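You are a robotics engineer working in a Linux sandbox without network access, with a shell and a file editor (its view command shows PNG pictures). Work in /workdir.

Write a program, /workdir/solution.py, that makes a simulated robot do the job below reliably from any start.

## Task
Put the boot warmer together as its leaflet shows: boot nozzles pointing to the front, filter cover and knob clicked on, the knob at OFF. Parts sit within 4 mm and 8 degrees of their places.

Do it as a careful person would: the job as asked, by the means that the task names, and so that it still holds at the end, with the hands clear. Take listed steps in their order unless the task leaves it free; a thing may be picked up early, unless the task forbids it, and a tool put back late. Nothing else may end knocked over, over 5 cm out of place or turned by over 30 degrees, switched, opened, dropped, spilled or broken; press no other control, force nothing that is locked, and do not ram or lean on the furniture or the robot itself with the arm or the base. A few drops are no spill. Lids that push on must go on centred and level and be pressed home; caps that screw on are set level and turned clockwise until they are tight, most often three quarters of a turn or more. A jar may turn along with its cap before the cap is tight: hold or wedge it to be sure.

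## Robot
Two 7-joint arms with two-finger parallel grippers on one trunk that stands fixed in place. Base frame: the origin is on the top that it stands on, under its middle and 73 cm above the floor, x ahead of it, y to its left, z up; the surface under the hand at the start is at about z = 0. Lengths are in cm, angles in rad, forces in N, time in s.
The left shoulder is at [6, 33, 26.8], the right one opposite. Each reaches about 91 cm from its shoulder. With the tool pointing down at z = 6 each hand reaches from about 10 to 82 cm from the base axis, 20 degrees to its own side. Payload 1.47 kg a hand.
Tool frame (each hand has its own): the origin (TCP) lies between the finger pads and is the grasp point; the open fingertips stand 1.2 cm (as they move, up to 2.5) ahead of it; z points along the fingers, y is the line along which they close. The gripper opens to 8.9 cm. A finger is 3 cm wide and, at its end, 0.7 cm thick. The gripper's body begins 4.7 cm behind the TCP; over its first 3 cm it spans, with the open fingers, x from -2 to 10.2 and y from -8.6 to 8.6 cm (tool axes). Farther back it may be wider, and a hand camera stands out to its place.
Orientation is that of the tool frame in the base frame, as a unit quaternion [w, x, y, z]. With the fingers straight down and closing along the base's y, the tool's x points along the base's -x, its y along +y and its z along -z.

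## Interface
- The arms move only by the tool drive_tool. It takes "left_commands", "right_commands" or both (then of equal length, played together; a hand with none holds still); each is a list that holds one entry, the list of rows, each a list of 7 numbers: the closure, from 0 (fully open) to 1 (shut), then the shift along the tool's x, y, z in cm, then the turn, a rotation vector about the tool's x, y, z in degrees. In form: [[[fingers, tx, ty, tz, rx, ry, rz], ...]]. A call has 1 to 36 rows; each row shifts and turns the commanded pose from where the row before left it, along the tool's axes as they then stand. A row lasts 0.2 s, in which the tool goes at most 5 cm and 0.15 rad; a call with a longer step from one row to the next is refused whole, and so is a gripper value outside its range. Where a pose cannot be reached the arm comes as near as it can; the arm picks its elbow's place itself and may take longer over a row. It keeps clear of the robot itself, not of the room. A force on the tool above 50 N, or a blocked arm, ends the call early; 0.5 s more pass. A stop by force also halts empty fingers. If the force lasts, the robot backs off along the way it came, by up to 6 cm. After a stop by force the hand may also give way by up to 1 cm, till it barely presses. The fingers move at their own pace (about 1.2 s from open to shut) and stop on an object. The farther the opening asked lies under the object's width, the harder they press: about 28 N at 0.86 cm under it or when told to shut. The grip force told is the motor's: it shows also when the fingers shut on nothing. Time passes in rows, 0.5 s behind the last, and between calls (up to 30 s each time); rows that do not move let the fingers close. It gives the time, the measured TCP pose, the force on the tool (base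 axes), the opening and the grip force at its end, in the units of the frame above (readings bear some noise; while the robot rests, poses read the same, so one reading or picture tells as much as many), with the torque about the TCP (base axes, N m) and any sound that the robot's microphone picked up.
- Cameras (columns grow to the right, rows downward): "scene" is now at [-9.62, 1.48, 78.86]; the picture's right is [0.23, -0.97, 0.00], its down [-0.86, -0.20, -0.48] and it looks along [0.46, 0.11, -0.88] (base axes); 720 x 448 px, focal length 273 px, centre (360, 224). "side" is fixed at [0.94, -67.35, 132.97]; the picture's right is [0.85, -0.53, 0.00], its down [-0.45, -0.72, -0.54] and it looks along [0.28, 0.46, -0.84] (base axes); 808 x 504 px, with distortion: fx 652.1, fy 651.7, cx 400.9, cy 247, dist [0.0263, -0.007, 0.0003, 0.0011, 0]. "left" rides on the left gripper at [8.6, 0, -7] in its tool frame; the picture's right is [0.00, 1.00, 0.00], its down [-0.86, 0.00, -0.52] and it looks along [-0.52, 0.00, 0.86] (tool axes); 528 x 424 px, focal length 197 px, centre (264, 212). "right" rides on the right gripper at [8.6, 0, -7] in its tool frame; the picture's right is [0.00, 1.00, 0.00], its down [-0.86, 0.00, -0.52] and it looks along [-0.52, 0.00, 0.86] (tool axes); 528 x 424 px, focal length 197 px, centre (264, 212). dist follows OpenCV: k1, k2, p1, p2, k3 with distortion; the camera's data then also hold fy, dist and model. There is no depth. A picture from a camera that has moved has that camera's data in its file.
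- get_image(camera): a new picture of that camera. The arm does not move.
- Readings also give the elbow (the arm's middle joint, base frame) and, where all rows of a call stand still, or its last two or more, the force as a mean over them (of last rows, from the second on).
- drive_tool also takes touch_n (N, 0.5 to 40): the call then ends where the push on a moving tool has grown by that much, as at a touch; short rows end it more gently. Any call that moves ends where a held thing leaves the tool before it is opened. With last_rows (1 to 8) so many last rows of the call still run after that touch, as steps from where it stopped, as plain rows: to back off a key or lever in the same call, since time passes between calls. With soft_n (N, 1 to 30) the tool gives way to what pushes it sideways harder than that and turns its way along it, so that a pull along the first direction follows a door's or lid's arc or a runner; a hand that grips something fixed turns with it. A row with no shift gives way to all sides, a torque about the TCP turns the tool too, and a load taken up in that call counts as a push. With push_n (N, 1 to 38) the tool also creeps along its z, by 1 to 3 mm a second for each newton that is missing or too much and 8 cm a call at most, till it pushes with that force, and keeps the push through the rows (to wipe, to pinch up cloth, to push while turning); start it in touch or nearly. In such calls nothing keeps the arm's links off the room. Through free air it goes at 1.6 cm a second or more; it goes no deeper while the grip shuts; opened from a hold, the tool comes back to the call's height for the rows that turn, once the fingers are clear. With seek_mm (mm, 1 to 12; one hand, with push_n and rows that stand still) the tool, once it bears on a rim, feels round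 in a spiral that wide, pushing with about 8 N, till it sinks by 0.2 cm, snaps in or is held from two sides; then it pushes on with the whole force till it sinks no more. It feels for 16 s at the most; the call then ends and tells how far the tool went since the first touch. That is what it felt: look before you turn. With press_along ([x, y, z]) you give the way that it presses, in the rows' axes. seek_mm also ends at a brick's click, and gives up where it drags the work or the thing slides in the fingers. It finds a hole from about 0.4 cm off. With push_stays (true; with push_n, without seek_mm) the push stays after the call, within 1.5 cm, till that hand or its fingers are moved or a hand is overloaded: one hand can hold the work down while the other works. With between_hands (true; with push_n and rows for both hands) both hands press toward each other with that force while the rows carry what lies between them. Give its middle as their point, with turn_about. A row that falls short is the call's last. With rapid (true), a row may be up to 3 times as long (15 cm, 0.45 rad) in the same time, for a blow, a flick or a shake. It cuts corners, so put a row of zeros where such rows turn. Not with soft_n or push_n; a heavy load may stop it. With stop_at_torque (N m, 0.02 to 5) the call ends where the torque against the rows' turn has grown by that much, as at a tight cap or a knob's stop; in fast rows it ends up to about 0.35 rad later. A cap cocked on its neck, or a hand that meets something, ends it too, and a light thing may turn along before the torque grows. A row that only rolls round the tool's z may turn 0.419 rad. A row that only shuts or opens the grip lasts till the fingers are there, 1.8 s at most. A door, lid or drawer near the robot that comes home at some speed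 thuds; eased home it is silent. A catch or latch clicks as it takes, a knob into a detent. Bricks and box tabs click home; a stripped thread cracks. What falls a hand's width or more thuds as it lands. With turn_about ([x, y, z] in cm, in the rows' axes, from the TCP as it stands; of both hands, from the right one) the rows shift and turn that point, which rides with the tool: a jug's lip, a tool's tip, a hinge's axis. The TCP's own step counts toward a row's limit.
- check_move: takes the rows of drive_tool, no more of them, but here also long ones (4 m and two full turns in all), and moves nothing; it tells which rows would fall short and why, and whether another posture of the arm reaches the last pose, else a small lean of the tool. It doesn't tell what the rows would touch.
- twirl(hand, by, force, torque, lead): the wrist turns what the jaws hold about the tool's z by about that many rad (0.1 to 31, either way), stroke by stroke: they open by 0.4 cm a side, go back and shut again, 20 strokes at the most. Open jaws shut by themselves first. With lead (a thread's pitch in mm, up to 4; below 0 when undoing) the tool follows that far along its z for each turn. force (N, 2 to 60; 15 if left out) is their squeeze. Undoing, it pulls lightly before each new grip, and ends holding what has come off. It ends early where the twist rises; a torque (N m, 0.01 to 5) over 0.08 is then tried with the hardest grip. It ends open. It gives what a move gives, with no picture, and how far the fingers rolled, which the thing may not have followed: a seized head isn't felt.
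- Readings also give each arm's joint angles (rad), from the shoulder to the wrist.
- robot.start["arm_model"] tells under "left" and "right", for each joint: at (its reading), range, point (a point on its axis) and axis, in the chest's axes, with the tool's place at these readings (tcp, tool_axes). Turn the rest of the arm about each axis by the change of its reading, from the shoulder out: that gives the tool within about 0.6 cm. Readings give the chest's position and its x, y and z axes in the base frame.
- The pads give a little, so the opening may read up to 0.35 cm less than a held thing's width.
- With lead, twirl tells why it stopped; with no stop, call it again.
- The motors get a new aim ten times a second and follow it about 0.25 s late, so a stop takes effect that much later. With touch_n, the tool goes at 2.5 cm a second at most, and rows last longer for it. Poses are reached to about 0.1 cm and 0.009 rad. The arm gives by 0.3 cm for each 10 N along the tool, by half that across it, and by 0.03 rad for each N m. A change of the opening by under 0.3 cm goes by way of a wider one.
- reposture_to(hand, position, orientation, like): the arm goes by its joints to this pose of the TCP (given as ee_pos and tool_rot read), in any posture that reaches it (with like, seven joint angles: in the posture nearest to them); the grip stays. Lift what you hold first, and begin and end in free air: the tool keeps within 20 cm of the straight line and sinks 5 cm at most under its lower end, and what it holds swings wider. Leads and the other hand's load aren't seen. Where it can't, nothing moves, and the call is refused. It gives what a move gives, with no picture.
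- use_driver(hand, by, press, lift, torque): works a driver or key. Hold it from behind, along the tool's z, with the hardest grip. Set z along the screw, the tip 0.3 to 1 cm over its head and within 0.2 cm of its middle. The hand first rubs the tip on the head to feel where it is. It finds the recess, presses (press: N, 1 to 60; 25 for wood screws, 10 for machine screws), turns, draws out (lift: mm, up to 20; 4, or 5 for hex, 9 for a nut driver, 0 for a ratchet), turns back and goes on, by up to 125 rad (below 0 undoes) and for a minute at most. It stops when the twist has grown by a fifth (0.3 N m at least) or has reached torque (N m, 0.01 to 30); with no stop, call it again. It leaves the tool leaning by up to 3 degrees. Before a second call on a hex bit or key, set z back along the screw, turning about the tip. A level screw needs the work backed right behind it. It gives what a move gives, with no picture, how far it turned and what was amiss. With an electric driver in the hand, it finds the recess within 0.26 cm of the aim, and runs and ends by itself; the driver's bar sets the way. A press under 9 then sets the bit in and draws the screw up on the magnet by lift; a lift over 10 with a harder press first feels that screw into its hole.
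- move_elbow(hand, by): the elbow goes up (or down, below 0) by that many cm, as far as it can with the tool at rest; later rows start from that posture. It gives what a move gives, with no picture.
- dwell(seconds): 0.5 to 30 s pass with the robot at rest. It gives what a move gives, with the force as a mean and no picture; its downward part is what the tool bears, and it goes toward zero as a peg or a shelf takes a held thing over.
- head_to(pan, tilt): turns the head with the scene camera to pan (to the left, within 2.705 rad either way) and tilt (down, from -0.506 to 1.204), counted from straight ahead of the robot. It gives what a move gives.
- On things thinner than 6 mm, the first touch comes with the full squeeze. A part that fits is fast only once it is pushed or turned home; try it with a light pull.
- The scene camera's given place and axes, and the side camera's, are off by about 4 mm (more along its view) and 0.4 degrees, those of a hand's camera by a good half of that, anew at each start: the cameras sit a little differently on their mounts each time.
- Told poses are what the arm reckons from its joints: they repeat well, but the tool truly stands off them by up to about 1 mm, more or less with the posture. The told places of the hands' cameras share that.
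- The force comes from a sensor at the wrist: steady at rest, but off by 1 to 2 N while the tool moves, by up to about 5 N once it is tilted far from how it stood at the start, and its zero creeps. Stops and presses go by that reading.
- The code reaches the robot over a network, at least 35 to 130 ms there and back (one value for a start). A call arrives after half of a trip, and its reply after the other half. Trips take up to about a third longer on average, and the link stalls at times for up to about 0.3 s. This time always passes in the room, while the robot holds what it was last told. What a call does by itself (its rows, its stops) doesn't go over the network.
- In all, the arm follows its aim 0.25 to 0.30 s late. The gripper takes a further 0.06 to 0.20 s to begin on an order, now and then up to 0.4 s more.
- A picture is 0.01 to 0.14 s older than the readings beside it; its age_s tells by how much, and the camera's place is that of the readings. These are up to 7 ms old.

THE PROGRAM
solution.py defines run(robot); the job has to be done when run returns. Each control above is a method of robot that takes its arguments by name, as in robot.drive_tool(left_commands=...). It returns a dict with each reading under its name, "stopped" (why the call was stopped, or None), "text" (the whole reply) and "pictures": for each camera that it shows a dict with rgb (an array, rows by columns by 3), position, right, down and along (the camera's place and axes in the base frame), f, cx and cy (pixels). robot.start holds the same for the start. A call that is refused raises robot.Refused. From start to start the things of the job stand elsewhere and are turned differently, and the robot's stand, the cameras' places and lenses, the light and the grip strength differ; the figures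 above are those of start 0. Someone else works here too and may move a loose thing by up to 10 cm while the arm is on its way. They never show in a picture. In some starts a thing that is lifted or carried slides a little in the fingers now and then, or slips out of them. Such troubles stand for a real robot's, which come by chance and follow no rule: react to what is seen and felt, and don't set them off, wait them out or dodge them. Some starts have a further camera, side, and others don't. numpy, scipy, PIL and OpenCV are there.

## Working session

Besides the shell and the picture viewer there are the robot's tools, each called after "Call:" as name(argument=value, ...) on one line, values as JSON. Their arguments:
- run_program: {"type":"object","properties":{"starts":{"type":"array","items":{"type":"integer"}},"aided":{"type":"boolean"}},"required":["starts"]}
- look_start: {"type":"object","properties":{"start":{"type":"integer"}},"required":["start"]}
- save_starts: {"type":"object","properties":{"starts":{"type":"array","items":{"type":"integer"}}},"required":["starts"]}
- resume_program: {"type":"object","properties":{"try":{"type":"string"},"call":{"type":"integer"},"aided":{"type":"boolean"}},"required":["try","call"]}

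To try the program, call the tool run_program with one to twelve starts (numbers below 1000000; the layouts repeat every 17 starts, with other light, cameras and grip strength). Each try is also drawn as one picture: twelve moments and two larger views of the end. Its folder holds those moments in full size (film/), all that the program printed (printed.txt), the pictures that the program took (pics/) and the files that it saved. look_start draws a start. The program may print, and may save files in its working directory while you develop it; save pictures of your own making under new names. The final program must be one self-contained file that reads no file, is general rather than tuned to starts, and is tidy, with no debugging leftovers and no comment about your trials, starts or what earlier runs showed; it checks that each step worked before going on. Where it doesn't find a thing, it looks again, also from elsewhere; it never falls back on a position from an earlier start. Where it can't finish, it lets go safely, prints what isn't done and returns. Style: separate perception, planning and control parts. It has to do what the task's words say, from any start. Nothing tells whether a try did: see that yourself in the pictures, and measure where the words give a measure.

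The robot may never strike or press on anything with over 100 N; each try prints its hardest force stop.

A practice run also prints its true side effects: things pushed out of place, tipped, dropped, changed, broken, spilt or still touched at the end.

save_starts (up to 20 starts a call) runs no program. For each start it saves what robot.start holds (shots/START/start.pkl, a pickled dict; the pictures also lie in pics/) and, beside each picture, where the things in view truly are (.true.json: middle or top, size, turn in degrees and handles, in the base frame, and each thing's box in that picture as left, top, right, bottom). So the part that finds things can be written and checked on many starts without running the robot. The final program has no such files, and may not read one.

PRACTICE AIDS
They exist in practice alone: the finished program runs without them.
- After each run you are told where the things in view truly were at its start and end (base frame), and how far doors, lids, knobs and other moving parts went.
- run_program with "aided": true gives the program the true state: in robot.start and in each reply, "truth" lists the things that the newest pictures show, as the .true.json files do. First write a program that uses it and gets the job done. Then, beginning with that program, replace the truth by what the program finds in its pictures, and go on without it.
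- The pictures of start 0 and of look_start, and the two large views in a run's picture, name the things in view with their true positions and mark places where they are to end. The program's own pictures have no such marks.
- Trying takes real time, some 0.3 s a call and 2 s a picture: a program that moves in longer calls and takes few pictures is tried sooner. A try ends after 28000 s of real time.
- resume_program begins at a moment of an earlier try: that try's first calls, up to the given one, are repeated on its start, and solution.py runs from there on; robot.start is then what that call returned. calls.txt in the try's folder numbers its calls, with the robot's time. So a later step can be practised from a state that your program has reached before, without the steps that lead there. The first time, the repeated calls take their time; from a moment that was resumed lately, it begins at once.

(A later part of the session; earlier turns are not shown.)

```bash
cd /workdir; ls; ls runs | tail -20; wc -l src/*.py dev/*.py; cat build.sh
```

```text
build.sh
data
dev
pics
runs
shots
showtruth.py
showtruth2.py
solution.py
src
start0
005_start0
006_start0
007_start0
007_start12
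007_start9
008_start1
008_start10
008_start11
008_start13
008_start2
008_start3
008_start4
008_start5
008_start6
008_start7
008_start8
008_start9
009_start14
009_start15
009_start16
   252 src/s00_geometry.py
   234 src/s10_models.py
   100 src/s15_arm.py
   658 src/s20_perception.py
   364 src/s30_planning.py
   137 src/s40_control.py
   366 src/s50_task.py
    27 dev/chk_models.py
    43 dev/colstats.py
    72 dev/debug.py
    69 dev/fitcore.py
    40 dev/kin.py
     6 dev/leaf.py
    63 dev/load.py
    32 dev/measure_base.py
    61 dev/measure_parts.py
    15 dev/measure_pin.py
    46 dev/mini.py
     9 dev/mkscenes.py
    16 dev/mont.py
    22 dev/rect.py
    38 dev/survey_main.py
    13 dev/t_base.py
    16 dev/t_parts.py
    26 dev/t_plan.py
  2725 total
#!/bin/bash
cd /workdir
if [ "$1" = final ]; then cat src/s*.py > solution.py; else cat src/s*.py dev/debug.py > solution.py; fi
python -m py_compile solution.py && rm -rf __pycache__; wc -l solution.py
```

```bash
cd /workdir; cat src/s00_geometry.py src/s10_models.py
```

```text
"""Puts the boot warmer together in the order of its leaflet.

The file has five parts: geometry and models, perception, planning, control, and the job itself.
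Lengths are in cm and forces in N. A pose is a 4 x 4 matrix in the robot's base frame.
"""
import contextlib
import itertools
from dataclasses import dataclass, field, replace
from functools import cache, cached_property

import cv2
import numpy as np
from scipy import ndimage
from scipy.spatial import ConvexHull
from scipy.spatial.transform import Rotation

# ======================================================================================
# Geometry
# ======================================================================================

X, Y, Z = np.eye(3)
HANDS = ("left", "right")


def pose(rotation=None, position=(0, 0, 0)):
    T = np.eye(4)
    if rotation is not None:
        T[:3, :3] = rotation
    T[:3, 3] = position
    return T


def shift(x=0.0, y=0.0, z=0.0):
    return pose(None, (x, y, z))


def turn(axis, degrees):
    return pose(Rotation.from_rotvec(np.asarray(axis, float) * np.radians(degrees)).as_matrix())


def inverse(T):
    return pose(T[:3, :3].T, -T[:3, :3].T @ T[:3, 3])


def apply(T, points):
    return np.asarray(points, float) @ T[:3, :3].T + T[:3, 3]


def unit(v):
    return v / (np.linalg.norm(v, axis=-1, keepdims=True) + 1e-12)


def heading(direction):
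    return np.degrees(np.arctan2(direction[1], direction[0]))


def rotation_vector(R):
    return Rotation.from_matrix(R).as_rotvec()


def nudge(T, twist, pivot):
    """T moved by twist[:3] and turned by the rotation vector twist[3:] about the pivot."""
    R = Rotation.from_rotvec(twist[3:]).as_matrix()
    return pose(R, pivot + twist[:3] - R @ pivot) @ T


def twist_between(A, B, point=(0, 0, 0)):
    """The twist that takes pose A to pose B, measured at a point that rides with them."""
    return np.r_[apply(B, point) - apply(A, point), rotation_vector(B[:3, :3] @ A[:3, :3].T)]


def separation(A, B, point=(0, 0, 0)):
    """How far two poses lie apart, in cm and degrees."""
    twist = twist_between(A, B, point)
    return np.linalg.norm(twist[:3]), np.degrees(np.linalg.norm(twist[3:]))


def between(A, B, share):
    return nudge(A, share * twist_between(A, B), A[:3, 3])


def aligned(T, direction, target, pivot):
    """T turned about a point of its own by the least angle that lays one of its directions on the target."""
    now = T[:3, :3] @ direction
    axis = np.cross(now, target)
    angle = np.arctan2(np.linalg.norm(axis), now @ target)
    return nudge(T, np.r_[0, 0, 0, unit(axis) * angle], apply(T, pivot))


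DOWN = turn(Y, 180)


class Boxes:
    """Oriented boxes, for tests of distance and of the line of sight."""

    def __init__(self, poses=(), halves=()):
        self.poses = np.array(poses, float).reshape(-1, 4, 4)
        self.halves = np.array(halves, float).reshape(-1, 3)

    @classmethod
    def spanning(cls, *spans):
        """Boxes along the axes, each given as (x0, x1, y0, y1, z0, z1)."""
        spans = np.array(spans, float).reshape(-1, 3, 2)
        return cls([pose(None, s.mean(1)) for s in spans], np.abs(spans[:, :, 1] - spans[:, :, 0]) / 2)

    def __add__(self, other):
        return Boxes(np.concatenate([self.poses, other.poses]), np.concatenate([self.halves, other.halves]))

    def __len__(self):
        return len(self.halves)

    def __getitem__(self, which):
        return Boxes(self.poses[which], self.halves[which])

    def at(self, T):
        return Boxes(T @ self.poses, self.halves)

    def grown(self, by):
        return Boxes(self.poses, np.maximum(self.halves + by, 0.01))

    def _local(self, points):
        return (points[None] - self.poses[:, None, :3, 3]) @ self.poses[:, :3, :3]

    def distances(self, points):
        """Signed distances, boxes by points."""
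        over = np.abs(self._local(points)) - self.halves[:, None]
        outside = np.maximum(over, 0)
        return np.sqrt(np.einsum("bpk,bpk->bp", outside, outside)) + np.minimum(over.max(2), 0)

    def distance(self, points):
        """The signed distance from each point to the nearest box."""
        return self.distances(points).min(0) if len(self) else np.full(len(points), np.inf)

    def near(self, point, radius):
        return self[self.distances(np.asarray(point, float)[None])[:, 0] < radius]

    def hide(self, eye, points):
        """Which points are hidden from the eye."""
        return self.depth(eye, points - eye) < 1

    def depth(self, eye, rays):
        """After how many of its own lengths each ray from the eye meets a box."""
        depth = np.full(len(rays), np.inf)
        if not len(rays):
            return depth
        directions = unit(rays)
        offsets = self.poses[:, :3, 3] - eye
        spread = np.linalg.norm(self.halves, axis=1) / np.linalg.norm(offsets, axis=1)
        widest = np.where(spread < 1, np.sqrt(np.maximum(1 - spread ** 2, 0)), -1)
        box, ray = np.nonzero(unit(offsets) @ directions.T >= widest[:, None])
        origins = np.einsum("bk,bkj->bj", -offsets, self.poses[:, :3, :3])[box]
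        local = np.einsum("pk,pkj->pj", rays[ray], self.poses[box, :3, :3]) + 1e-12
        a, b = (-self.halves[box] - origins) / local, (self.halves[box] - origins) / local
        enter, leave = np.minimum(a, b).max(1), np.maximum(a, b).min(1)
        hit = (enter < leave) & (enter > 0)
        np.minimum.at(depth, ray[hit], enter[hit])
        return depth

    def corners(self):
        signs = np.array(list(itertools.product((-1, 1), repeat=3)))
        return (signs * self.halves[:, None]) @ self.poses[:, :3, :3].transpose(0, 2, 1) + self.poses[:, None, :3, 3]

    def surface(self, spacing):
        """Points spread over the faces."""
        points = []
        for T, half in zip(self.poses, self.halves):
            ticks = [np.linspace(-1, 1, int(np.ceil(2 * h / spacing)) + 1) for h in half]
            grid = np.stack(np.meshgrid(*ticks), -1).reshape(-1, 3)
            points.append(apply(T, grid[np.abs(grid).max(1) > 0.999] * half))
        return np.concatenate(points)

    def gaps(self, frames, others, limit):
        """How far these boxes, carried to each frame, stay from each of the others, up to a limit."""
        gaps = np.full((len(frames), len(others)), float(limit))
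        if not len(self) or not gaps.size:
            return gaps
        poses = frames[:, None] @ self.poses
        rough = others.distances(poses[..., :3, 3].reshape(-1, 3)).reshape(len(others), len(frames), len(self))
        k, n, m = np.nonzero(rough - np.linalg.norm(self.halves, axis=1) < limit)
        A, B = poses[n, m], others.poses[k]
        R = A[:, :3, :3].transpose(0, 2, 1) @ B[:, :3, :3]
        offset = (B[:, None, :3, 3] - A[:, None, :3, 3]) @ A[:, :3, :3]
        theirs = R.transpose(0, 2, 1)
        across = np.cross(np.eye(3)[None, :, None], theirs[:, None]).reshape(-1, 9, 3) + 1e-6 * X
        axes = np.concatenate([np.broadcast_to(np.eye(3), R.shape), theirs, unit(across)], 1)
        apart = (np.abs((axes * offset).sum(2)) - (np.abs(axes) * self.halves[m, None]).sum(2)
                 - (np.abs(axes @ R) * others.halves[k, None]).sum(2))
        np.minimum.at(gaps, (n, k), apart.max(1))
        return gaps

    def clearance(self, frames, others, limit=4.0):
        """How far these boxes, carried to each frame, stay from the nearest of the others."""
        chunks = np.array_split(frames, len(frames) // 100 + 1)
        return np.concatenate([self.gaps(chunk, others, limit).min(1, initial=limit) for chunk in chunks])


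class Shape:
    """A skin over a stack of rounded rectangles, with dark patches on it.

    A ring is (z, half length in x, half length in y, corner radius, offset in x). The rings listed in
    creases show as lines from inside the outline too. A patch is (middle, half side u, half side v),
    and faces along u x v.
    """

    def __init__(self, rings, creases=(), patches=(), steps=3):
        loops = [self._ring(steps, *ring) for ring in rings]
        n = len(loops[0])
        self.vertices = np.concatenate(loops + [[loops[0].mean(0), loops[-1].mean(0)]])
        last, faces = n * (len(loops) - 1), []
        for i in range(n):
            j = (i + 1) % n
            faces += [(last + n, j, i), (last + n + 1, last + i, last + j)]
            for k in range(0, last, n):
                faces += [(k + i, k + j, k + n + j), (k + i, k + n + j, k + n + i)]
        self.faces = np.array(faces)
        a, b, c = self.vertices[self.faces].transpose(1, 0, 2)
        self.normals = unit(np.cross(b - a, c - a))
        sides = {}
        for f, face in enumerate(faces):
            for i, j in zip(face, face[1:] + face[:1]):
                sides.setdefault((min(i, j), max(i, j)), [0, 0])[i > j] = f
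        edges, pairs = np.array(list(sides)), np.array(list(sides.values()))
        ends, normals = self.vertices[edges], self.normals[pairs]
        bend = np.einsum("ij,ij->i", np.cross(normals[:, 0], normals[:, 1]), unit(ends[:, 1] - ends[:, 0]))
        is_crease = (edges[:, 0] // n == edges[:, 1] // n) & np.isin(edges[:, 0] // n, creases)
        shown = (bend > 1e-3) | is_crease
        self.edges, self.edge_normals, self.is_crease = ends[shown], normals[shown], is_crease[shown]
        outlines = [np.array(m) + np.array([[-1, -1], [1, -1], [1, 1], [-1, 1]]) @ np.array([u, v], float)
                    for m, u, v in patches]
        self.marks = np.array([(o[i], o[(i + 1) % 4]) for o in outlines for i in range(4)]).reshape(-1, 2, 3)
        self.mark_normals = np.array([unit(np.cross(u, v)) for _, u, v in patches for _ in range(4)]).reshape(-1, 3)
        self.middle = (self.vertices.min(0) + self.vertices.max(0)) / 2

    def hides(self, eye, points):
        """Which of its own points the shape hides from the eye."""
        corners = self.vertices[self.faces] - eye
        front = np.einsum("ij,ij->i", self.normals, corners[:, 0]) < 0
        corners, normals, rays = corners[front], self.normals[front], points - eye
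        covered = rays @ normals.T - np.einsum("ij,ij->i", normals, corners[:, 0]) < -0.03
        for k in range(3):
            covered &= rays @ np.cross(corners[:, k], corners[:, k - 1]).T > 0
        return covered.any(1)

    @staticmethod
    def _ring(steps, z, a, b, r, offset=0.0):
        angles = np.radians(np.linspace(0, 90, steps))
        points = []
        for k, (sx, sy) in enumerate(((1, 1), (-1, 1), (-1, -1), (1, -1))):
            for t in angles + k * np.pi / 2:
                points.append((offset + sx * (a - r + 1e-3) + r * np.cos(t), sy * (b - r + 1e-3) + r * np.sin(t), z))
        return np.array(points)


# ======================================================================================
# Models: the parts, the base, the things around them, and the hand
# ======================================================================================

PLUG = 2.2  # length of every square plug
BASE_TOP = 7.0
BOARD_TOP = 1.2


@dataclass(eq=False)
class Kind:
    """A kind of part. Its frame has the origin at the foot, and the base's axes once it is fitted.

    A grip is (closing axis, width, drawback, points of the part that may lie between the pads, the best first).
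    """
    name: str
    colour: str
    shape: Shape
    boxes: Boxes
    symmetries: list
    grips: list
    mass_centre: tuple
    skin: np.ndarray = field(init=False)
    rests: list = field(init=False)

    def __post_init__(self):
        self.skin = self.boxes.grown(-0.15).surface(0.9)
        self.rests = self._resting_poses()

    def nearest_twin(self, T, reference):
        """Of the poses that look like T, the one turned least from the reference."""
        return max((T @ S for S in self.symmetries), key=lambda twin: np.sum(twin[:3, :3] * reference[:3, :3]))

    def _resting_poses(self):
        """The poses in which the part can lie on level ground, its middle over the origin."""
        vertices, rests = self.shape.vertices, []
        hull = ConvexHull(vertices)
        planes = hull.equations[np.unique(hull.equations.round(2), axis=0, return_index=True)[1]]
        for plane in sorted(planes, key=lambda p: p[2]):
            down = plane[:3]
            T = turn(X, 180) if down[2] > 0.999 else aligned(pose(), down, -Z, (0, 0, 0))
            foot = apply(T, vertices[vertices @ down + plane[3] > -0.06])[:, :2]
            margin = -(ConvexHull(foot, qhull_options="QJ").equations @ [*apply(T, self.mass_centre)[:2], 1]).max()
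            known = any((R @ S)[2, :3] @ -down > 0.95 for R in rests for S in self.symmetries)
            if margin > 0.15 and not known:
                x, y, _ = apply(T, self.shape.middle)
                rests.append(shift(-x, -y, -apply(T, vertices)[:, 2].min()) @ T)
        return rests


def row_of(count, pitch, along, middle, u, v):
    return [(np.array(middle) + along * pitch * (i - (count - 1) / 2), u, v) for i in range(count)]


def plug_rings(half):
    return [(0, half - 0.08, half - 0.08, 0.12), (0.15, half, half, 0.12), (PLUG, half, half, 0.12)]


def spins(count):
    return [turn(Z, 360 * k / count) for k in range(count)]


def tube(name, colour, half, plug, length):
    mouth = plug + 0.08
    shape = Shape(plug_rings(plug) + [(PLUG, half, half, 0.36), (length, half, half, 0.36),
                                      (length, mouth, mouth, 0.05), (length - PLUG, mouth, mouth, 0.05)],
                  creases=(3, 4, 5))
    points = [(0, 0, length - depth) for depth in (2.4, 1.5, 3.6, 4.8, 6.0, 7.0)]
    return Kind(name, colour, shape,
                Boxes.spanning((-half, half, -half, half, PLUG, length), (-plug, plug, -plug, plug, 0, PLUG)),
                spins(4), [(X, 2 * half, 0, points), (Y, 2 * half, 0, points)], (0, 0, length / 2))


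BOOT_TUBE = tube("boot tube", "grey", 2.1, 1.69, 10.8)
GLOVE_TUBE = tube("glove tube", "teal", 1.5, 1.1, 9.6)
PADDLE = Kind(
    "glove paddle", "teal",
    Shape(plug_rings(1.1) + [(PLUG, 1.5, 1.5, 0.3), (2.75, 1.5, 1.5, 0.3), (4.8, 0.9, 2.6, 0.85),
                             (8.0, 0.9, 2.6, 0.85), (9.0, 0.8, 2.1, 0.75), (9.5, 0.52, 1.07, 0.45)],
          creases=(3,), steps=4,
          patches=[p for s in (1, -1) for p in row_of(4, 0.8, Z, (s * 0.91, 0, 6.4), (0, s * 1.4, 0), (0, 0, 0.16))]),
    Boxes.spanning((-0.9, 0.9, -2.6, 2.6, 4.2, 8.7), (-0.8, 0.8, -1.8, 1.8, 8.7, 9.5),
                   (-1.4, 1.4, -1.7, 1.7, PLUG, 4.2), (-1.1, 1.1, -1.1, 1.1, 0, PLUG)),
    spins(2),
    [(X, 1.8, 0, [(0, 0, 6.6), (0, 0, 7.6)]), (Y, 5.2, 1, [(0, 0, 6.4), (0, 0, 7.2), (0, 0, 5.6)]),
     (X, 2.2, 3, [(0, 0, 0.6)]), (Y, 2.2, 3, [(0, 0, 0.6)])],
    (0, 0, 4.9))
NOZZLE = Kind(
    "boot nozzle", "orange",
    Shape(plug_rings(1.69) + [(PLUG, 2.1, 2.1, 0.3), (3.46, 2.1, 2.1, 0.3), (4.6, 4.46, 2.3, 2.2, -1.6),
                              (5.72, 4.7, 2.3, 2.25, -1.95), (6.52, 4.44, 2.06, 2.0, -1.78),
                              (7.0, 3.3, 1.22, 1.1, -1.83)],
          creases=(3,), steps=5, patches=row_of(5, 1.1, X, (-1.84, 0, 7.01), (0.2, 0, 0), (0, 0.7, 0))),
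    Boxes.spanning((-5.2, 2.0, -2.3, 2.3, 4.1, 7.0), (-6.6, 2.8, -1.5, 1.5, 4.4, 6.7),
                   (-2.1, 2.1, -2.1, 2.1, PLUG, 4.1), (-1.7, 1.7, -1.7, 1.7, 0, PLUG)),
    spins(1),
    [(Y, 4.6, 0, [(-0.5, 0, 4.7), (-0.5, 0, 5.4), (-1.8, 0, 5.2), (-3.0, 0, 5.2)]), (Z, 7.0, 2, [(-0.3, 0, 3.5)])],
    (-1.0, 0, 4.1))
FILTER = Kind(
    "air filter", "white",
    Shape([(0, 0.7, 3.3, 0.07), (5, 0.7, 3.3, 0.07)], creases=(0, 1),
          patches=[p for s in (1, -1) for p in row_of(7, 0.8, Y, (s * 0.71, 0, 2.5), (0, s * 0.28, 0), (0, 0, 1.9))]),
    Boxes.spanning((-0.7, 0.7, -3.3, 3.3, 0, 5)),
    spins(2) + [shift(z=5) @ turn(axis, 180) for axis in (X, Y)],
    [(X, 1.4, 0, [(0, y, z) for y in (0, 1.5, -1.5) for z in (4.65, 0.35)] + [(0, y, 2.5) for y in (2.3, -2.3)]),
     (Y, 6.6, 1, [(0, 0, z) for z in (4.4, 0.6, 3.5, 1.5, 2.5)]), (Z, 5.0, 1, [(0, y, 2.5) for y in (0, 2, -2)])],
    (0, 0, 2.5))
COVER = Kind(
    "filter cover", "orange",
    Shape([(1.9, 1.12, 3.8, 0.02), (0, 1.12, 3.8, 0.02), (0, 1.5, 4.1, 0.28), (2.0, 1.5, 4.1, 0.28),
           (2.2, 1.3, 3.9, 0.15)],
          creases=(1, 2), patches=row_of(7, 0.9, Y, (0, 0, 2.21), (0.8, 0, 0), (0, 0.2, 0))),
    Boxes.spanning((-1.5, 1.5, -4.1, 4.1, 0, 2.2)),
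    spins(2),
    [(X, 3.0, 0, [(0, y, 1.2) for y in (0, 1.5, -1.5, 3, -3)]), (Y, 8.2, 2, [(0, 0, 1.2)]),
     (Z, 2.2, 1, [(0, y, 1.1) for y in (0, 3, -3)])],
    (0, 0, 1.3))
KNOB = Kind(
    "timer knob", "white",
    Shape([(z, r, r, r) for z, r in ((1.2, 0.4), (0, 0.4), (0, 1.6), (0.28, 1.6), (0.36, 1.44), (1.9, 1.43))],
          creases=(1, 5), steps=5),
    Boxes([turn(Z, a) @ shift(z=0.95) for a in (0, 45, 90, 135)], [(1.45, 0.6, 0.95)] * 4),
    spins(24),
    [(turn(Z, a)[:3, 0], 3.1, 0, [(0, 0, 1.05)]) for a in range(0, 180, 15)],
    (0, 0, 0.9))
TROUGH = Kind(
    "drip trough", "grey",
    Shape([(0, 2.17, 8.97, 0.4), (2.4, 2.2, 9.0, 0.4), (2.4, 1.93, 8.73, 0.2), (0.3, 1.9, 8.7, 0.2)],
          creases=(1, 2, 3)),
    Boxes.spanning((-2.2, 2.2, -9, 9, 0, 2.4)),
    spins(2),
    [(X, 4.4, 0, [(0, y, z) for y in (0, 2, -2, 4, -4, 6.5, -6.5) for z in (1.85, 1.2)]),
     (Z, 2.4, 1, [(0, y, 1.2) for y in (0, 4, -4)])],
    (0, 0, 1.0))
STOCK = [(NOZZLE, 2), (COVER, 1), (PADDLE, 2), (GLOVE_TUBE, 2), (FILTER, 1), (KNOB, 1), (TROUGH, 1), (BOOT_TUBE, 4)]

# The base's frame lies under its middle: x toward its back, y to the left as seen from its front.
BOOT_SOCKETS = [(6.6, 5.2), (6.6, -5.2)]
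GLOVE_SOCKETS = [(1.0, 12.2), (1.0, -12.2)]
FILTER_SLOT, KNOB_PIN, TROUGH_RECESS = (-0.5, 4.2), (-0.5, -5.2), (-6.8, 0.0)
BASE = Shape([(0, 10, 15, 1.2), (BASE_TOP, 10, 15, 1.2)], creases=(1,), steps=4,
             patches=[((*at, BASE_TOP), (a, 0, 0), (0, b, 0)) for at, a, b in
                      [(s, 1.74, 1.74) for s in BOOT_SOCKETS] + [(s, 1.14, 1.14) for s in GLOVE_SOCKETS]
                      + [(TROUGH_RECESS, 2.29, 9.09)]])
BASE_BOXES = Boxes.spanning((-10, 10, -15, 15, 0, BASE_TOP))
BASE_FITTINGS = Boxes.spanning((-1.6, 0.6, 0.5, 7.9, 7, 7.4), (-0.9, -0.1, -5.6, -4.8, 7, 8.1))


@dataclass(eq=False)
class Place:
    """Where a part ends, in the base's frame. It slides the last stretch down into or over what holds it."""
    name: str
    kind: Kind
    pose: np.ndarray
    slide: float = PLUG
    below: "Place" = None
    clicks: bool = False

    @property
    def turns(self):
        """The ways round in which the part is right: the knob has its pointer to show OFF."""
        return [pose()] if self.kind is KNOB else self.kind.symmetries


def plugged_into_base(name, kind, sockets):
    return [Place(f"{side} {name}", kind, shift(*at, BASE_TOP - PLUG)) for side, at in zip(HANDS, sockets)]


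def plugged_into_tubes(name, kind, tubes):
    return [Place(f"{side} {name}", kind, tube.pose @ shift(z=tube.kind.shape.vertices[:, 2].max() - PLUG), below=tube)
            for side, tube in zip(HANDS, tubes)]


LOWER_TUBES = plugged_into_base("lower boot tube", BOOT_TUBE, BOOT_SOCKETS)
UPPER_TUBES = plugged_into_tubes("upper boot tube", BOOT_TUBE, LOWER_TUBES)
GLOVE_TUBES = plugged_into_base("glove tube", GLOVE_TUBE, GLOVE_SOCKETS)
LEAFLET_STEPS = [
    [Place("air filter", FILTER, shift(*FILTER_SLOT, BASE_TOP - 3.5), slide=3.9)],
    [Place("filter cover", COVER, shift(*FILTER_SLOT, BASE_TOP), slide=1.5, clicks=True),
     Place("knob", KNOB, shift(*KNOB_PIN, BASE_TOP), slide=1.1, clicks=True)],
    [Place("drip trough", TROUGH, shift(*TROUGH_RECESS, BASE_TOP - 1.0), slide=1.0)],
    LOWER_TUBES,
    UPPER_TUBES,
    plugged_into_tubes("boot nozzle", NOZZLE, UPPER_TUBES),
    GLOVE_TUBES,
    plugged_into_tubes("glove paddle", PADDLE, GLOVE_TUBES),
]

BOARD = Shape([(0, 16.5, 44, 0.05), (BOARD_TOP, 16.5, 44, 0.05)])
BOARD_BOXES = Boxes.spanning((-16.5, 16.5, -44, 44, 0, BOARD_TOP))
CRADLES = Boxes([shift(x, side * y, 2.0) for side in (1, -1) for x, y in ((1.1, 22.5), (1.1, 30.5), (2.1, 39.0))],
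                [(half, half, 0.8) for _ in range(2) for half in (1.7, 1.7, 2.3)])

# The leaflet is a panel that leans back on a stand. Its frame lies under the panel's lower edge.
LEAFLET_PANEL = shift(z=0.6) @ turn(Y, 30)
LEAFLET = Shape([(0, 0.1, 21, 0.02), (30, 0.1, 21, 0.02)], creases=(1,))
LEAFLET_BOXES = (Boxes.spanning((-0.1, 0.5, -21, 21, 0, 30)).at(LEAFLET_PANEL)
                 + Boxes.spanning((0, 19.3, -21, 21, 0, 0.6), (6, 19.3, -19, 19, 0, 9), (12, 19.3, -19, 19, 9, 20)))

# The robot's own fixed parts: the columns of the arms and the camera mast between them.
COLUMNS = Boxes([shift(6, y, z) @ turn(Z, a) for y in (33, -33) for z in (13, 0.6) for a in (0, 45, 90, 135)],
                [half for _ in range(2) for half in [(4.9, 2.1, 13)] * 4 + [(6.3, 2.6, 0.6)] * 4])
MAST = (Boxes.spanning((-5, 5, -5, 5, 0, 6), (-12, 6, -4, 4, 6, 13))
        + Boxes.spanning((-2, 2, -2, 2, 0, 75)).at(shift(z=12) @ turn(Y, -14)))

OPEN_GAP = 8.89
CAMERA_MOUNT = pose(Rotation.from_matrix(np.array([[0, 1, 0], [-0.8557, 0, -0.5175], [-0.5175, 0, 0.8557]]).T)
                    .as_matrix(), (8.6, 0, -7))


def fingertip(gap):
    """How far the fingertips stand ahead of the TCP; the fingers swing on links 5.5 cm long."""
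    return np.sqrt(5.5 ** 2 - (gap / 2 - 0.9) ** 2) - 3.0


def finger_boxes(gap):
    tip, g = fingertip(gap), gap / 2
    steps = [(1.6, 0.75, 0.7, 0), (1.6, 1.25, 3.6, 0.7), (1.5, 2.4, 5.0, 3.6), (1.5, 3.7, 7.0, 5.0)]
    return Boxes.spanning(*[(-half, half, s * g, s * (g + thick), tip - a, tip - b)
                            for s in (1, -1) for half, thick, a, b in steps])


def palm_boxes(gap):
    wide = max(gap / 2 + 3.9, 5.0)
    return (Boxes.spanning((-1.5, 1.5, -wide, wide, -9.5, -4.7), (-2.1, 2.1, -4, 4, -7.7, -4.7),
                           (-3.2, 3.2, -5, 5, -11, -7.7), (-3.9, 3.9, -4.3, 4.3, -15, -11))
            + Boxes.spanning((-1.5, 1.5, -1.5, 1.5, -3.3, -0.1)).at(CAMERA_MOUNT)
            + Boxes.spanning((-0.6, 0.6, -0.6, 0.6, 0, 9)).at(shift(9, 0, -9) @ turn(Y, -135)))


def hand_boxes(gap):
    return finger_boxes(gap) + palm_boxes(gap)
```

```bash
cd /workdir; cat src/s40_control.py src/s50_task.py
```

```text
# ======================================================================================
# Control: rows for the robot, and what it reads back
# ======================================================================================

class Setback(Exception):
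    """A step that didn't go as planned, and where that was."""

    def __init__(self, text, where=None):
        super().__init__(text)
        self.where = where


class NoWay(Setback):
    """A move that wasn't begun."""


class Stuck(Exception):
    """The job can't go on."""


def rows_along(path, closure, stride):
    """Rows that follow a path of tool poses, setting off and ending gently."""
    steps = np.array([separation(A, B) for A, B in zip(path, path[1:])])
    effort = np.r_[0, np.cumsum(np.maximum(steps[:, 0] / stride, steps[:, 1] / 7.5) + 1e-9)]
    count = int(np.ceil(effort[-1]))
    shares = np.ones(count) if count < 2 else np.r_[0.5, np.ones(count - 1), 0.5]
    places = np.interp(np.cumsum(shares) / shares.sum() * effort[-1], effort, np.arange(len(path)))
    rows, here = [], path[0]
    for place in places:
        k = min(int(place), len(path) - 2)
        there = between(path[k], path[k + 1], place - k)
        step = inverse(here) @ there
        rows.append([closure, *step[:3, 3].tolist(), *np.degrees(rotation_vector(step[:3, :3])).tolist()])
        here = there
    return rows


class Hand:
    """One arm of the robot, with its gripper and its camera."""

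    def __init__(self, robot, name):
        self.robot, self.name = robot, name
        start = robot.start
        self.arm = Arm(start["arm_model"][name], pose(np.array(start["chest axes"]).T, start["chest position"]))
        self._read(start)
        self.closure = float(np.clip(1 - self.gap / OPEN_GAP, 0, 1))

    def _read(self, reply):
        w, x, y, z = reply[f"{self.name}_tool_rot"]
        self.pose = pose(Rotation.from_quat([x, y, z, w]).as_matrix(), reply[f"{self.name}_ee_pos"])
        self.joints = np.array(reply[f"{self.name}_joint angles"], float)
        self.gap = reply[f"{self.name}_finger_gap"]
        self.force = np.array(reply[f"{self.name}_wrist_force"], float)
        self.reply = reply
        return reply["stopped"]

    def _drive(self, rows, **options):
        """Plays the rows. Gives the reason why they were stopped, or None."""
        for first in range(0, len(rows), 36):
            commands = {f"{self.name}_commands": [rows[first:first + 36]]}
            stopped = self._read(self.robot.drive_tool(**commands, **options))
            if stopped:
                return stopped
        return None

    def _still(self, count=1):
        return [[self.closure, 0, 0, 0, 0, 0, 0]] * count

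    def slide(self, *targets, stride=3.0, **options):
        """Goes in straight lines through the targets."""
        corners = [self.pose, *targets]
        rows = [row for A, B in zip(corners, corners[1:]) for row in rows_along([A, B], self.closure, stride)]
        return self._drive(rows, **options)

    def travel(self, stretches, target):
        """Follows a route and ends at the target, in the route's last posture."""
        rows, here = [], self.pose
        for k, postures in enumerate(stretches):
            path = [here, *self.arm.tools(postures[1:])]
            path[-1] = here = target if k == len(stretches) - 1 else path[-1]
            rows += rows_along(path, self.closure, 4.0)
        stopped = self._drive(rows)
        if not stopped and stretches and self._posture_error(stretches[-1][-1]) > 6:
            stopped = self._reposture(target, stretches[-1][-1])
        if not stopped and self._is_off(target, 0.3):
            stopped = self.slide(target)
        if stopped or self._is_off(target, 0.6):
            raise Setback(f"the {self.name} hand didn't get through: {stopped or 'out of reach'}")

    def _is_off(self, target, tolerance):
        distance, angle = separation(self.pose, target)
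        return distance > tolerance or angle > 3 * tolerance

    def _posture_error(self, q):
        actual, planned = self.arm.balls([self.joints, q])
        return np.linalg.norm(actual - planned, axis=1).max()

    def _reposture(self, target, q):
        x, y, z, w = Rotation.from_matrix(target[:3, :3]).as_quat().tolist()
        try:
            return self._read(self.robot.reposture_to(hand=self.name, position=target[:3, 3].tolist(),
                                                      orientation=[w, x, y, z], like=q.tolist()))
        except self.robot.Refused:
            return None

    def open_to(self, gap):
        self.closure = float(np.clip(1 - gap / OPEN_GAP, 0, 1))
        self._drive(self._still())

    def grip(self):
        self.closure = 1.0
        self._drive(self._still())
        self._drive(self._still())

    def holds(self, width):
        return self.closure == 1.0 and -0.5 < self.gap - width < 0.4

    def press(self, force, **options):
        """Pushes straight down with that force."""
        return self._drive(self._still(6), push_n=force, press_along=(-self.pose[2, :3]).tolist(), **options)

    def _weigh(self):
        self._drive(self._still(3))
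        return self.force[2]

    def resists_pull(self):
        """Whether what the hand holds stays put under a light pull."""
        home = self.pose
        self.slide(shift(z=0.35) @ home, stride=0.2)
        pulled = self._weigh()
        self.slide(home, stride=0.2)
        return pulled

    def picture(self):
        return self.robot.get_image(camera=self.name)["pictures"][self.name]


# ======================================================================================
# The job
# ======================================================================================

# Until the room has been seen, the hands keep above this.
UNSEEN = COLUMNS + MAST + Boxes.spanning((5, 100, -120, 120, -5, 13), (58, 100, -120, 120, 0, 28))
TRIES = 8  # transfers and setbacks allowed for one place


class Job:
    """Looks, plans and acts, one part after the other. One hand is busy at a time while the other is parked."""

    def __init__(self, robot):
        self.hands = {side: Hand(robot, side) for side in HANDS}
        self.cameras = {side: Camera() for side in HANDS}
        self.planner = Planner({side: hand.arm for side, hand in self.hands.items()})
        self.busy, self.scene, self.held = "right", None, None

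    @property
    def hand(self):
        return self.hands[self.busy]

    @property
    def idle(self):
        return HANDS[self.busy == "left"]

    # ---- Moving ----

    def _idle_boxes(self):
        hand = self.hands[self.idle]
        return hand.arm.boxes(hand.joints) + hand_boxes(hand.gap).at(hand.pose)

    def go(self, target, near=None):
        """Takes the busy hand to a pose, in a posture near the given one or else in the easiest."""
        arm, scene = self.hand.arm, self.scene
        q, reached = arm.solve(target[None]) if near is None else arm.follow(target[None], near)
        room = scene.ground + scene.wall + scene.solids() if scene else UNSEEN
        mover = Mover(arm, room + self._idle_boxes(), self.hand.gap, self.held and self.held.load)
        usable = np.isfinite(reached[0]) if near is None else reached[0]
        stretches = mover.route(self.hand.joints, q[0]) if usable else None
        if stretches is None:
            raise NoWay(f"the {self.busy} hand finds no way")
        self.hand.travel(stretches, target)

    def park(self):
        if separation(self.hand.pose, PARKING[self.busy])[0] > 2:
            self.go(PARKING[self.busy])

    def switch_to(self, side):
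        if side != self.busy:
            self.park()
            self.busy = side

    # ---- Looking ----

    def view(self):
        hand = self.hand
        own = hand.arm.boxes(hand.joints)[5:] + hand_boxes(hand.gap)[:12].grown(0.1).at(hand.pose)
        return View(hand.picture(), self.cameras[self.busy], hand.pose, own + self._idle_boxes())

    def views_from(self, side, poses):
        """Pictures from those of the poses that the hand gets to."""
        self.switch_to(side)
        views = []
        for T in poses:
            with contextlib.suppress(NoWay):
                self.go(T)
                views.append(self.view())
        return views

    def views_around(self, point, count=3):
        sides = [self.busy] if self.held else [self.busy, self.idle]
        return self.views_from(*self.planner.viewpoints(self.scene, point, sides, self.held and self.held.load, count))

    def near_views(self, side, offset=0.0):
        sign = 1 if side == "left" else -1
        return self.views_from(side, [viewpoint(np.array([25, sign * (y + offset), 0]), 44, 0, 76, 18) for y in (54, 32, 10)])

    def far_views(self, side, base, offset=0.0):
        sign = 1 if side == "left" else -1
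        targets = [np.array([52, base[1, 3] + sign * (y + offset), 0]) for y in (10, 30, 50)]
        return self.views_from(side, [viewpoint(target, 43, 0, 77, 19) for target in targets])

    def base_views(self, side, base):
        sign = 1 if side == "left" else -1
        top = apply(base, BASE_TOP * Z)
        return self.views_from(side, [viewpoint(top, 27, sign * azimuth, 70) for azimuth in (-130, -50, 20, 90)])

    def survey(self):
        """Finds the base, sets the cameras by it, and maps the table."""
        for offset in (0, 8, -8):
            views = []
            for side in HANDS:
                views += self.near_views(side, offset)
                learn_table_colour(self.cameras[side], views)
            base = find_base(views)
            if base.quality > SURE:
                break
        else:
            raise Setback("the base isn't found")
        close, far = [], []
        for side in HANDS[::-1]:
            close += self.base_views(side, base.pose)
            far += self.far_views(side, base.pose)
        views += close + far
        base = calibrate(close, base.pose).pose
        board = find_board(views, base).pose
        self.scene = Scene(base, board, find_leaflet(far, board)[0], find_table(views, board))
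        self.scene.clutter = find_clutter(views, self.scene)
        self.search(views, *self.whole_table())
        self.scene.clutter = Boxes()
        self.scene.clutter = find_clutter(views, self.scene)

    def whole_table(self):
        x, y, _ = self.scene.base[:3, 3]
        return (x - 32, y - 70, 0.3), (x + 40, y + 66, 13)

    def unaccounted(self):
        """The kinds of the parts whose whereabouts aren't known."""
        known = [thing.kind for thing in self.scene.loose + self.scene.assembled()]
        return [kind for kind, count in STOCK for _ in range(count - known.count(kind))]

    def search(self, views, low, high):
        for thorough in (False, False, True):
            if self.unaccounted() and views:
                find_parts(views, self.scene, self.unaccounted(), low, (*high[:2], high[2] + 7 * thorough), thorough)

    def search_table(self, offset):
        views = [view for side in (self.busy, self.idle)
                 for view in self.near_views(side, offset) + self.far_views(side, self.scene.base, offset)]
        self.recheck(views, missing_from(views, self.scene, self.scene.loose))
        self.search(views, *self.whole_table())

    def recheck(self, views, things):
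        """Measures loose things anew, and forgets those that are gone."""
        for thing in things:
            found = polish(thing.kind, thing.pose, views, self.scene, thing)
            thing.pose, thing.inspected = found.pose, True
            if found.quality < SURE:
                self.scene.loose.remove(thing)

    def inspect(self, point):
        """Looks at a spot from several sides and brings the scene up to date there."""
        views = self.views_around(point)
        self.track_base(views)
        near = [thing for thing in self.scene.loose if np.linalg.norm((thing.middle - point)[:2]) < 16]
        self.recheck(views, [thing for thing in near if in_sight(thing, views, self.scene.solids(thing))])
        self.search(views, (*point[:2] - 22, 0.3), (*point[:2] + 22, 13))

    def track_base(self, views, load=Boxes()):
        """Follows the base if the views show enough of it. Tells whether it is where it was."""
        found = follow_base(views, self.scene, load)
        if found.points > 150 and found.quality > SURE:
            self.scene.base = found.pose
        return found.points <= 150 or found.quality > SURE

    def refind_base(self):
        views = self.views_around(apply(self.scene.base, (BASE_TOP + 4) * Z))
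        found = find_base(views) if views else None
        if not found or found.quality < SURE:
            raise Setback("the base isn't where it was")
        self.scene.base = found.pose
        self.track_base(views)

    # ---- Handling ----

    def confirm(self, thing, views):
        """Brings a thing's pose up to date, unless it has been moved."""
        found = polish(thing.kind, thing.pose, views, self.scene, thing)
        distance, angle = separation(found.pose, thing.pose, thing.kind.shape.middle)
        if found.quality < SURE or distance > 0.8 or angle > (25 if thing.kind is KNOB else 10):
            raise Setback(f"the {thing.kind.name} isn't as it was", thing.middle)
        thing.pose = found.pose

    def pick(self, transfer):
        self.switch_to(transfer.side)
        hand, thing, scene = self.hand, transfer.thing, self.scene
        hand.open_to(opening_for(transfer.width))
        self.go(transfer.pick @ shift(z=-STAND_OFF), transfer.at_pick)
        first = self.view()
        self.confirm(thing, [first])
        neighbours = [other for other in scene.loose if other is not thing and np.linalg.norm(other.middle - thing.middle) < 20]
        for other in missing_from([first], scene, neighbours):
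            raise Setback(f"the {other.kind.name} isn't as it was", other.middle)
        if hand.slide(transfer.pick @ shift(z=-transfer.clear_of_part)):
            raise Setback(f"something is in the way of the {thing.kind.name}", thing.middle)
        last = self.view()
        if fit_loose(thing.kind, thing.pose, [last], scene, thing).quality < 0.8 * SURE:
            raise Setback(f"the {thing.kind.name} isn't as it was", thing.middle)
        self.confirm(thing, [first, last])
        hand.slide(transfer.pick @ shift(z=-transfer.clear_of_part), transfer.pick, touch_n=8)
        if separation(hand.pose, transfer.pick)[0] > 0.4:
            raise Setback(f"the fingers met something by the {thing.kind.name}", thing.middle)
        hand.grip()
        if not hand.holds(transfer.width):
            raise Setback(f"the grip on the {thing.kind.name} failed", thing.middle)
        scene.loose.remove(thing)
        self.held = transfer
        if hand.slide(shift(z=LIFT) @ transfer.pick, stride=1.5) or transfer.backs_out and hand.slide(transfer.lifted):
            raise Setback(f"the {thing.kind.name} didn't come up", thing.middle)

    def goal_seen(self, transfer, view, load):
        """Where the part has to go, by what the view shows of the base or the tube that takes it."""
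        scene, place = self.scene, transfer.place
        if not self.track_base([view], load):
            self.refind_base()
        goal = scene.base @ place.pose
        if place.below:
            tube = scene.fitted[place.below]
            others = boxes_of(Thing(t.kind, scene.base @ t.pose) for t in scene.fitted.values() if t is not tube)
            found = fit_standing(tube.kind, scene.base @ tube.pose, [view], others + load + BASE_BOXES.at(scene.base))
            if found.quality > 0.8 * SURE:
                mouth = apply(found.pose, tube.kind.shape.vertices[:, 2].max() * Z)
                yaw = heading(tube.kind.nearest_twin(found.pose, goal)[:3, 0])
                goal = shift(*mouth[:2], goal[2, 3]) @ turn(Z, yaw)
        return max((goal @ S for S in place.turns), key=lambda T: np.sum(T[:3, :3] * transfer.goal[:3, :3]))

    def aim(self, transfer):
        """Brings the part over its goal, and corrects for how it really lies in the fingers."""
        kind = transfer.thing.kind
        for _ in range(4):
            self.go(transfer.hover, transfer.at_goal)
            view = self.view()
            if not self.hand.holds(transfer.width):
                raise Setback(f"the {kind.name} slipped out", self.hand.pose[:3, 3])
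            found = fit_held(kind, view.tool @ inverse(transfer.grasp), view)
            if found.quality > 0.8 * SURE:
                transfer.grasp = inverse(found.pose) @ view.tool
            if transfer.place:
                transfer.goal = self.goal_seen(transfer, view, transfer.load.at(view.tool))
            distance, angle = separation(view.tool, transfer.hover)
            if distance < 0.4 and angle < 3:
                return

    def insert(self, transfer):
        """Lowers the part into its place, feeling for the way in if it lands on a rim, and pushes it home."""
        hand, place, home = self.hand, transfer.place, transfer.goal @ transfer.grasp

        def height():
            return (hand.pose @ inverse(transfer.grasp))[2, 3] - transfer.goal[2, 3]

        hand.slide(shift(z=place.slide + 0.8) @ home, shift(z=-0.4) @ home, stride=0.5, touch_n=6)
        if height() > 0.35 and hand.holds(transfer.width):
            hand.press(10, seek_mm=4)
        if height() < place.slide - 0.4 and hand.holds(transfer.width):
            hand.press(25 if place.clicks else 15)
        if not hand.holds(transfer.width):
            raise Setback(f"the {place.name} slipped out", home[:3, 3])
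        if height() > 0.3:
            hand.slide(shift(z=HOVER + place.slide - height()) @ hand.pose, stride=1.5)
            return False
        hand.resists_pull()
        hand.press(25 if place.clicks else 15)
        return True

    def release(self, width):
        hand = self.hand
        hand.open_to(opening_for(width))
        self.held = None
        hand.slide(hand.pose @ shift(z=-STAND_OFF), stride=2.0)

    def set_down(self, transfer):
        self.aim(transfer)
        rest = transfer.goal @ transfer.grasp
        self.hand.slide(shift(z=1.0) @ rest, shift(z=-0.4) @ rest, stride=0.5, touch_n=4)
        self.release(transfer.width)
        thing = Thing(transfer.thing.kind, transfer.goal)
        self.scene.loose.append(thing)
        self.confirm(thing, [self.view()])

    def misfit(self, place, views):
        """How far a fitted part is from its place, as a share of what is allowed. Infinite if it isn't seen there."""
        scene, thing = self.scene, self.scene.fitted[place]
        others = boxes_of(Thing(t.kind, scene.base @ t.pose) for t in scene.fitted.values() if t is not thing)
        found = fit_standing(place.kind, scene.base @ thing.pose, views, (others + BASE_BOXES.at(scene.base)).grown(-0.05))
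        if found.quality < 0.8 * SURE:
            return np.inf
        thing.pose = inverse(scene.base) @ found.pose
        errors = [separation(place.pose @ S, thing.pose, place.kind.shape.middle) for S in place.turns]
        return min(max(distance / 0.4, angle / 8) for distance, angle in errors)

    def fit(self, transfer):
        place, scene = transfer.place, self.scene
        for _ in range(3):
            self.aim(transfer)
            if self.insert(transfer):
                break
        else:
            raise Setback(f"the {place.name} doesn't go in", transfer.goal[:3, 3])
        self.release(transfer.width)
        scene.fitted[place] = Thing(place.kind, inverse(scene.base) @ transfer.goal)
        views = [self.view()]
        self.track_base(views)
        if self.misfit(place, views) > 0.7:
            middle = apply(scene.base @ place.pose, place.kind.shape.middle)
            views = self.views_around(middle)
            self.track_base(views)
            if self.misfit(place, views) > 0.85:
                scene.loose.append(Thing(place.kind, scene.base @ scene.fitted.pop(place).pose))
                raise Setback(f"the {place.name} isn't in its place", middle)

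    # ---- The steps ----

    def recover(self, setback):
        """Empties the hand, gets it clear, and looks at where the trouble was."""
        hand, held = self.hand, self.held
        if held and hand.holds(held.width):
            aside = self.planner.put_aside(self.scene, held, hand.joints)
            if not aside:
                raise setback
            self.held = aside
            self.set_down(aside)
        else:
            self.release(held.width if held else max(hand.gap - PLAY, 3.0))
        self.inspect(hand.pose[:3, 3] * [1, 1, 0] if setback.where is None else setback.where)
        if self.unaccounted():
            self.search_table(0)

    def advance(self, place, attempt):
        """Does the next thing toward filling a place."""
        if not any(thing.kind is place.kind for thing in self.scene.loose):
            self.search_table(6 * (attempt % 3 - 1))
            return
        transfer = self.planner.next_transfer(self.scene, place, self.busy)
        doubtful = [thing for thing in self.scene.loose if not thing.inspected
                    and (thing is transfer.thing and thing.pose[2, 2] < 0.998 if transfer else thing.kind is place.kind)]
        if doubtful:
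            doubtful[0].inspected = True
            self.inspect(doubtful[0].middle)
        elif not transfer:
            raise Stuck(f"there is no way to take the {place.kind.name}")
        else:
            self.pick(transfer)
            self.fit(transfer) if transfer.place else self.set_down(transfer)

    def fill(self, place):
        setback = None
        for attempt in range(TRIES):
            try:
                if setback:
                    setback, cause = None, setback
                    self.recover(cause)
                self.advance(place, attempt)
            except Setback as trouble:
                print(f"Setback: {trouble}.")
                setback = trouble
            if place in self.scene.fitted:
                return
        raise Stuck(f"the {place.name} couldn't be fitted")

    def run(self):
        self.survey()
        for step in LEAFLET_STEPS:
            for place in step:
                self.fill(place)
        self.park()


def run(robot):
    job = Job(robot)
    try:
        job.run()
    except (Setback, Stuck) as trouble:
        print(f"Not done: {trouble}.")
```

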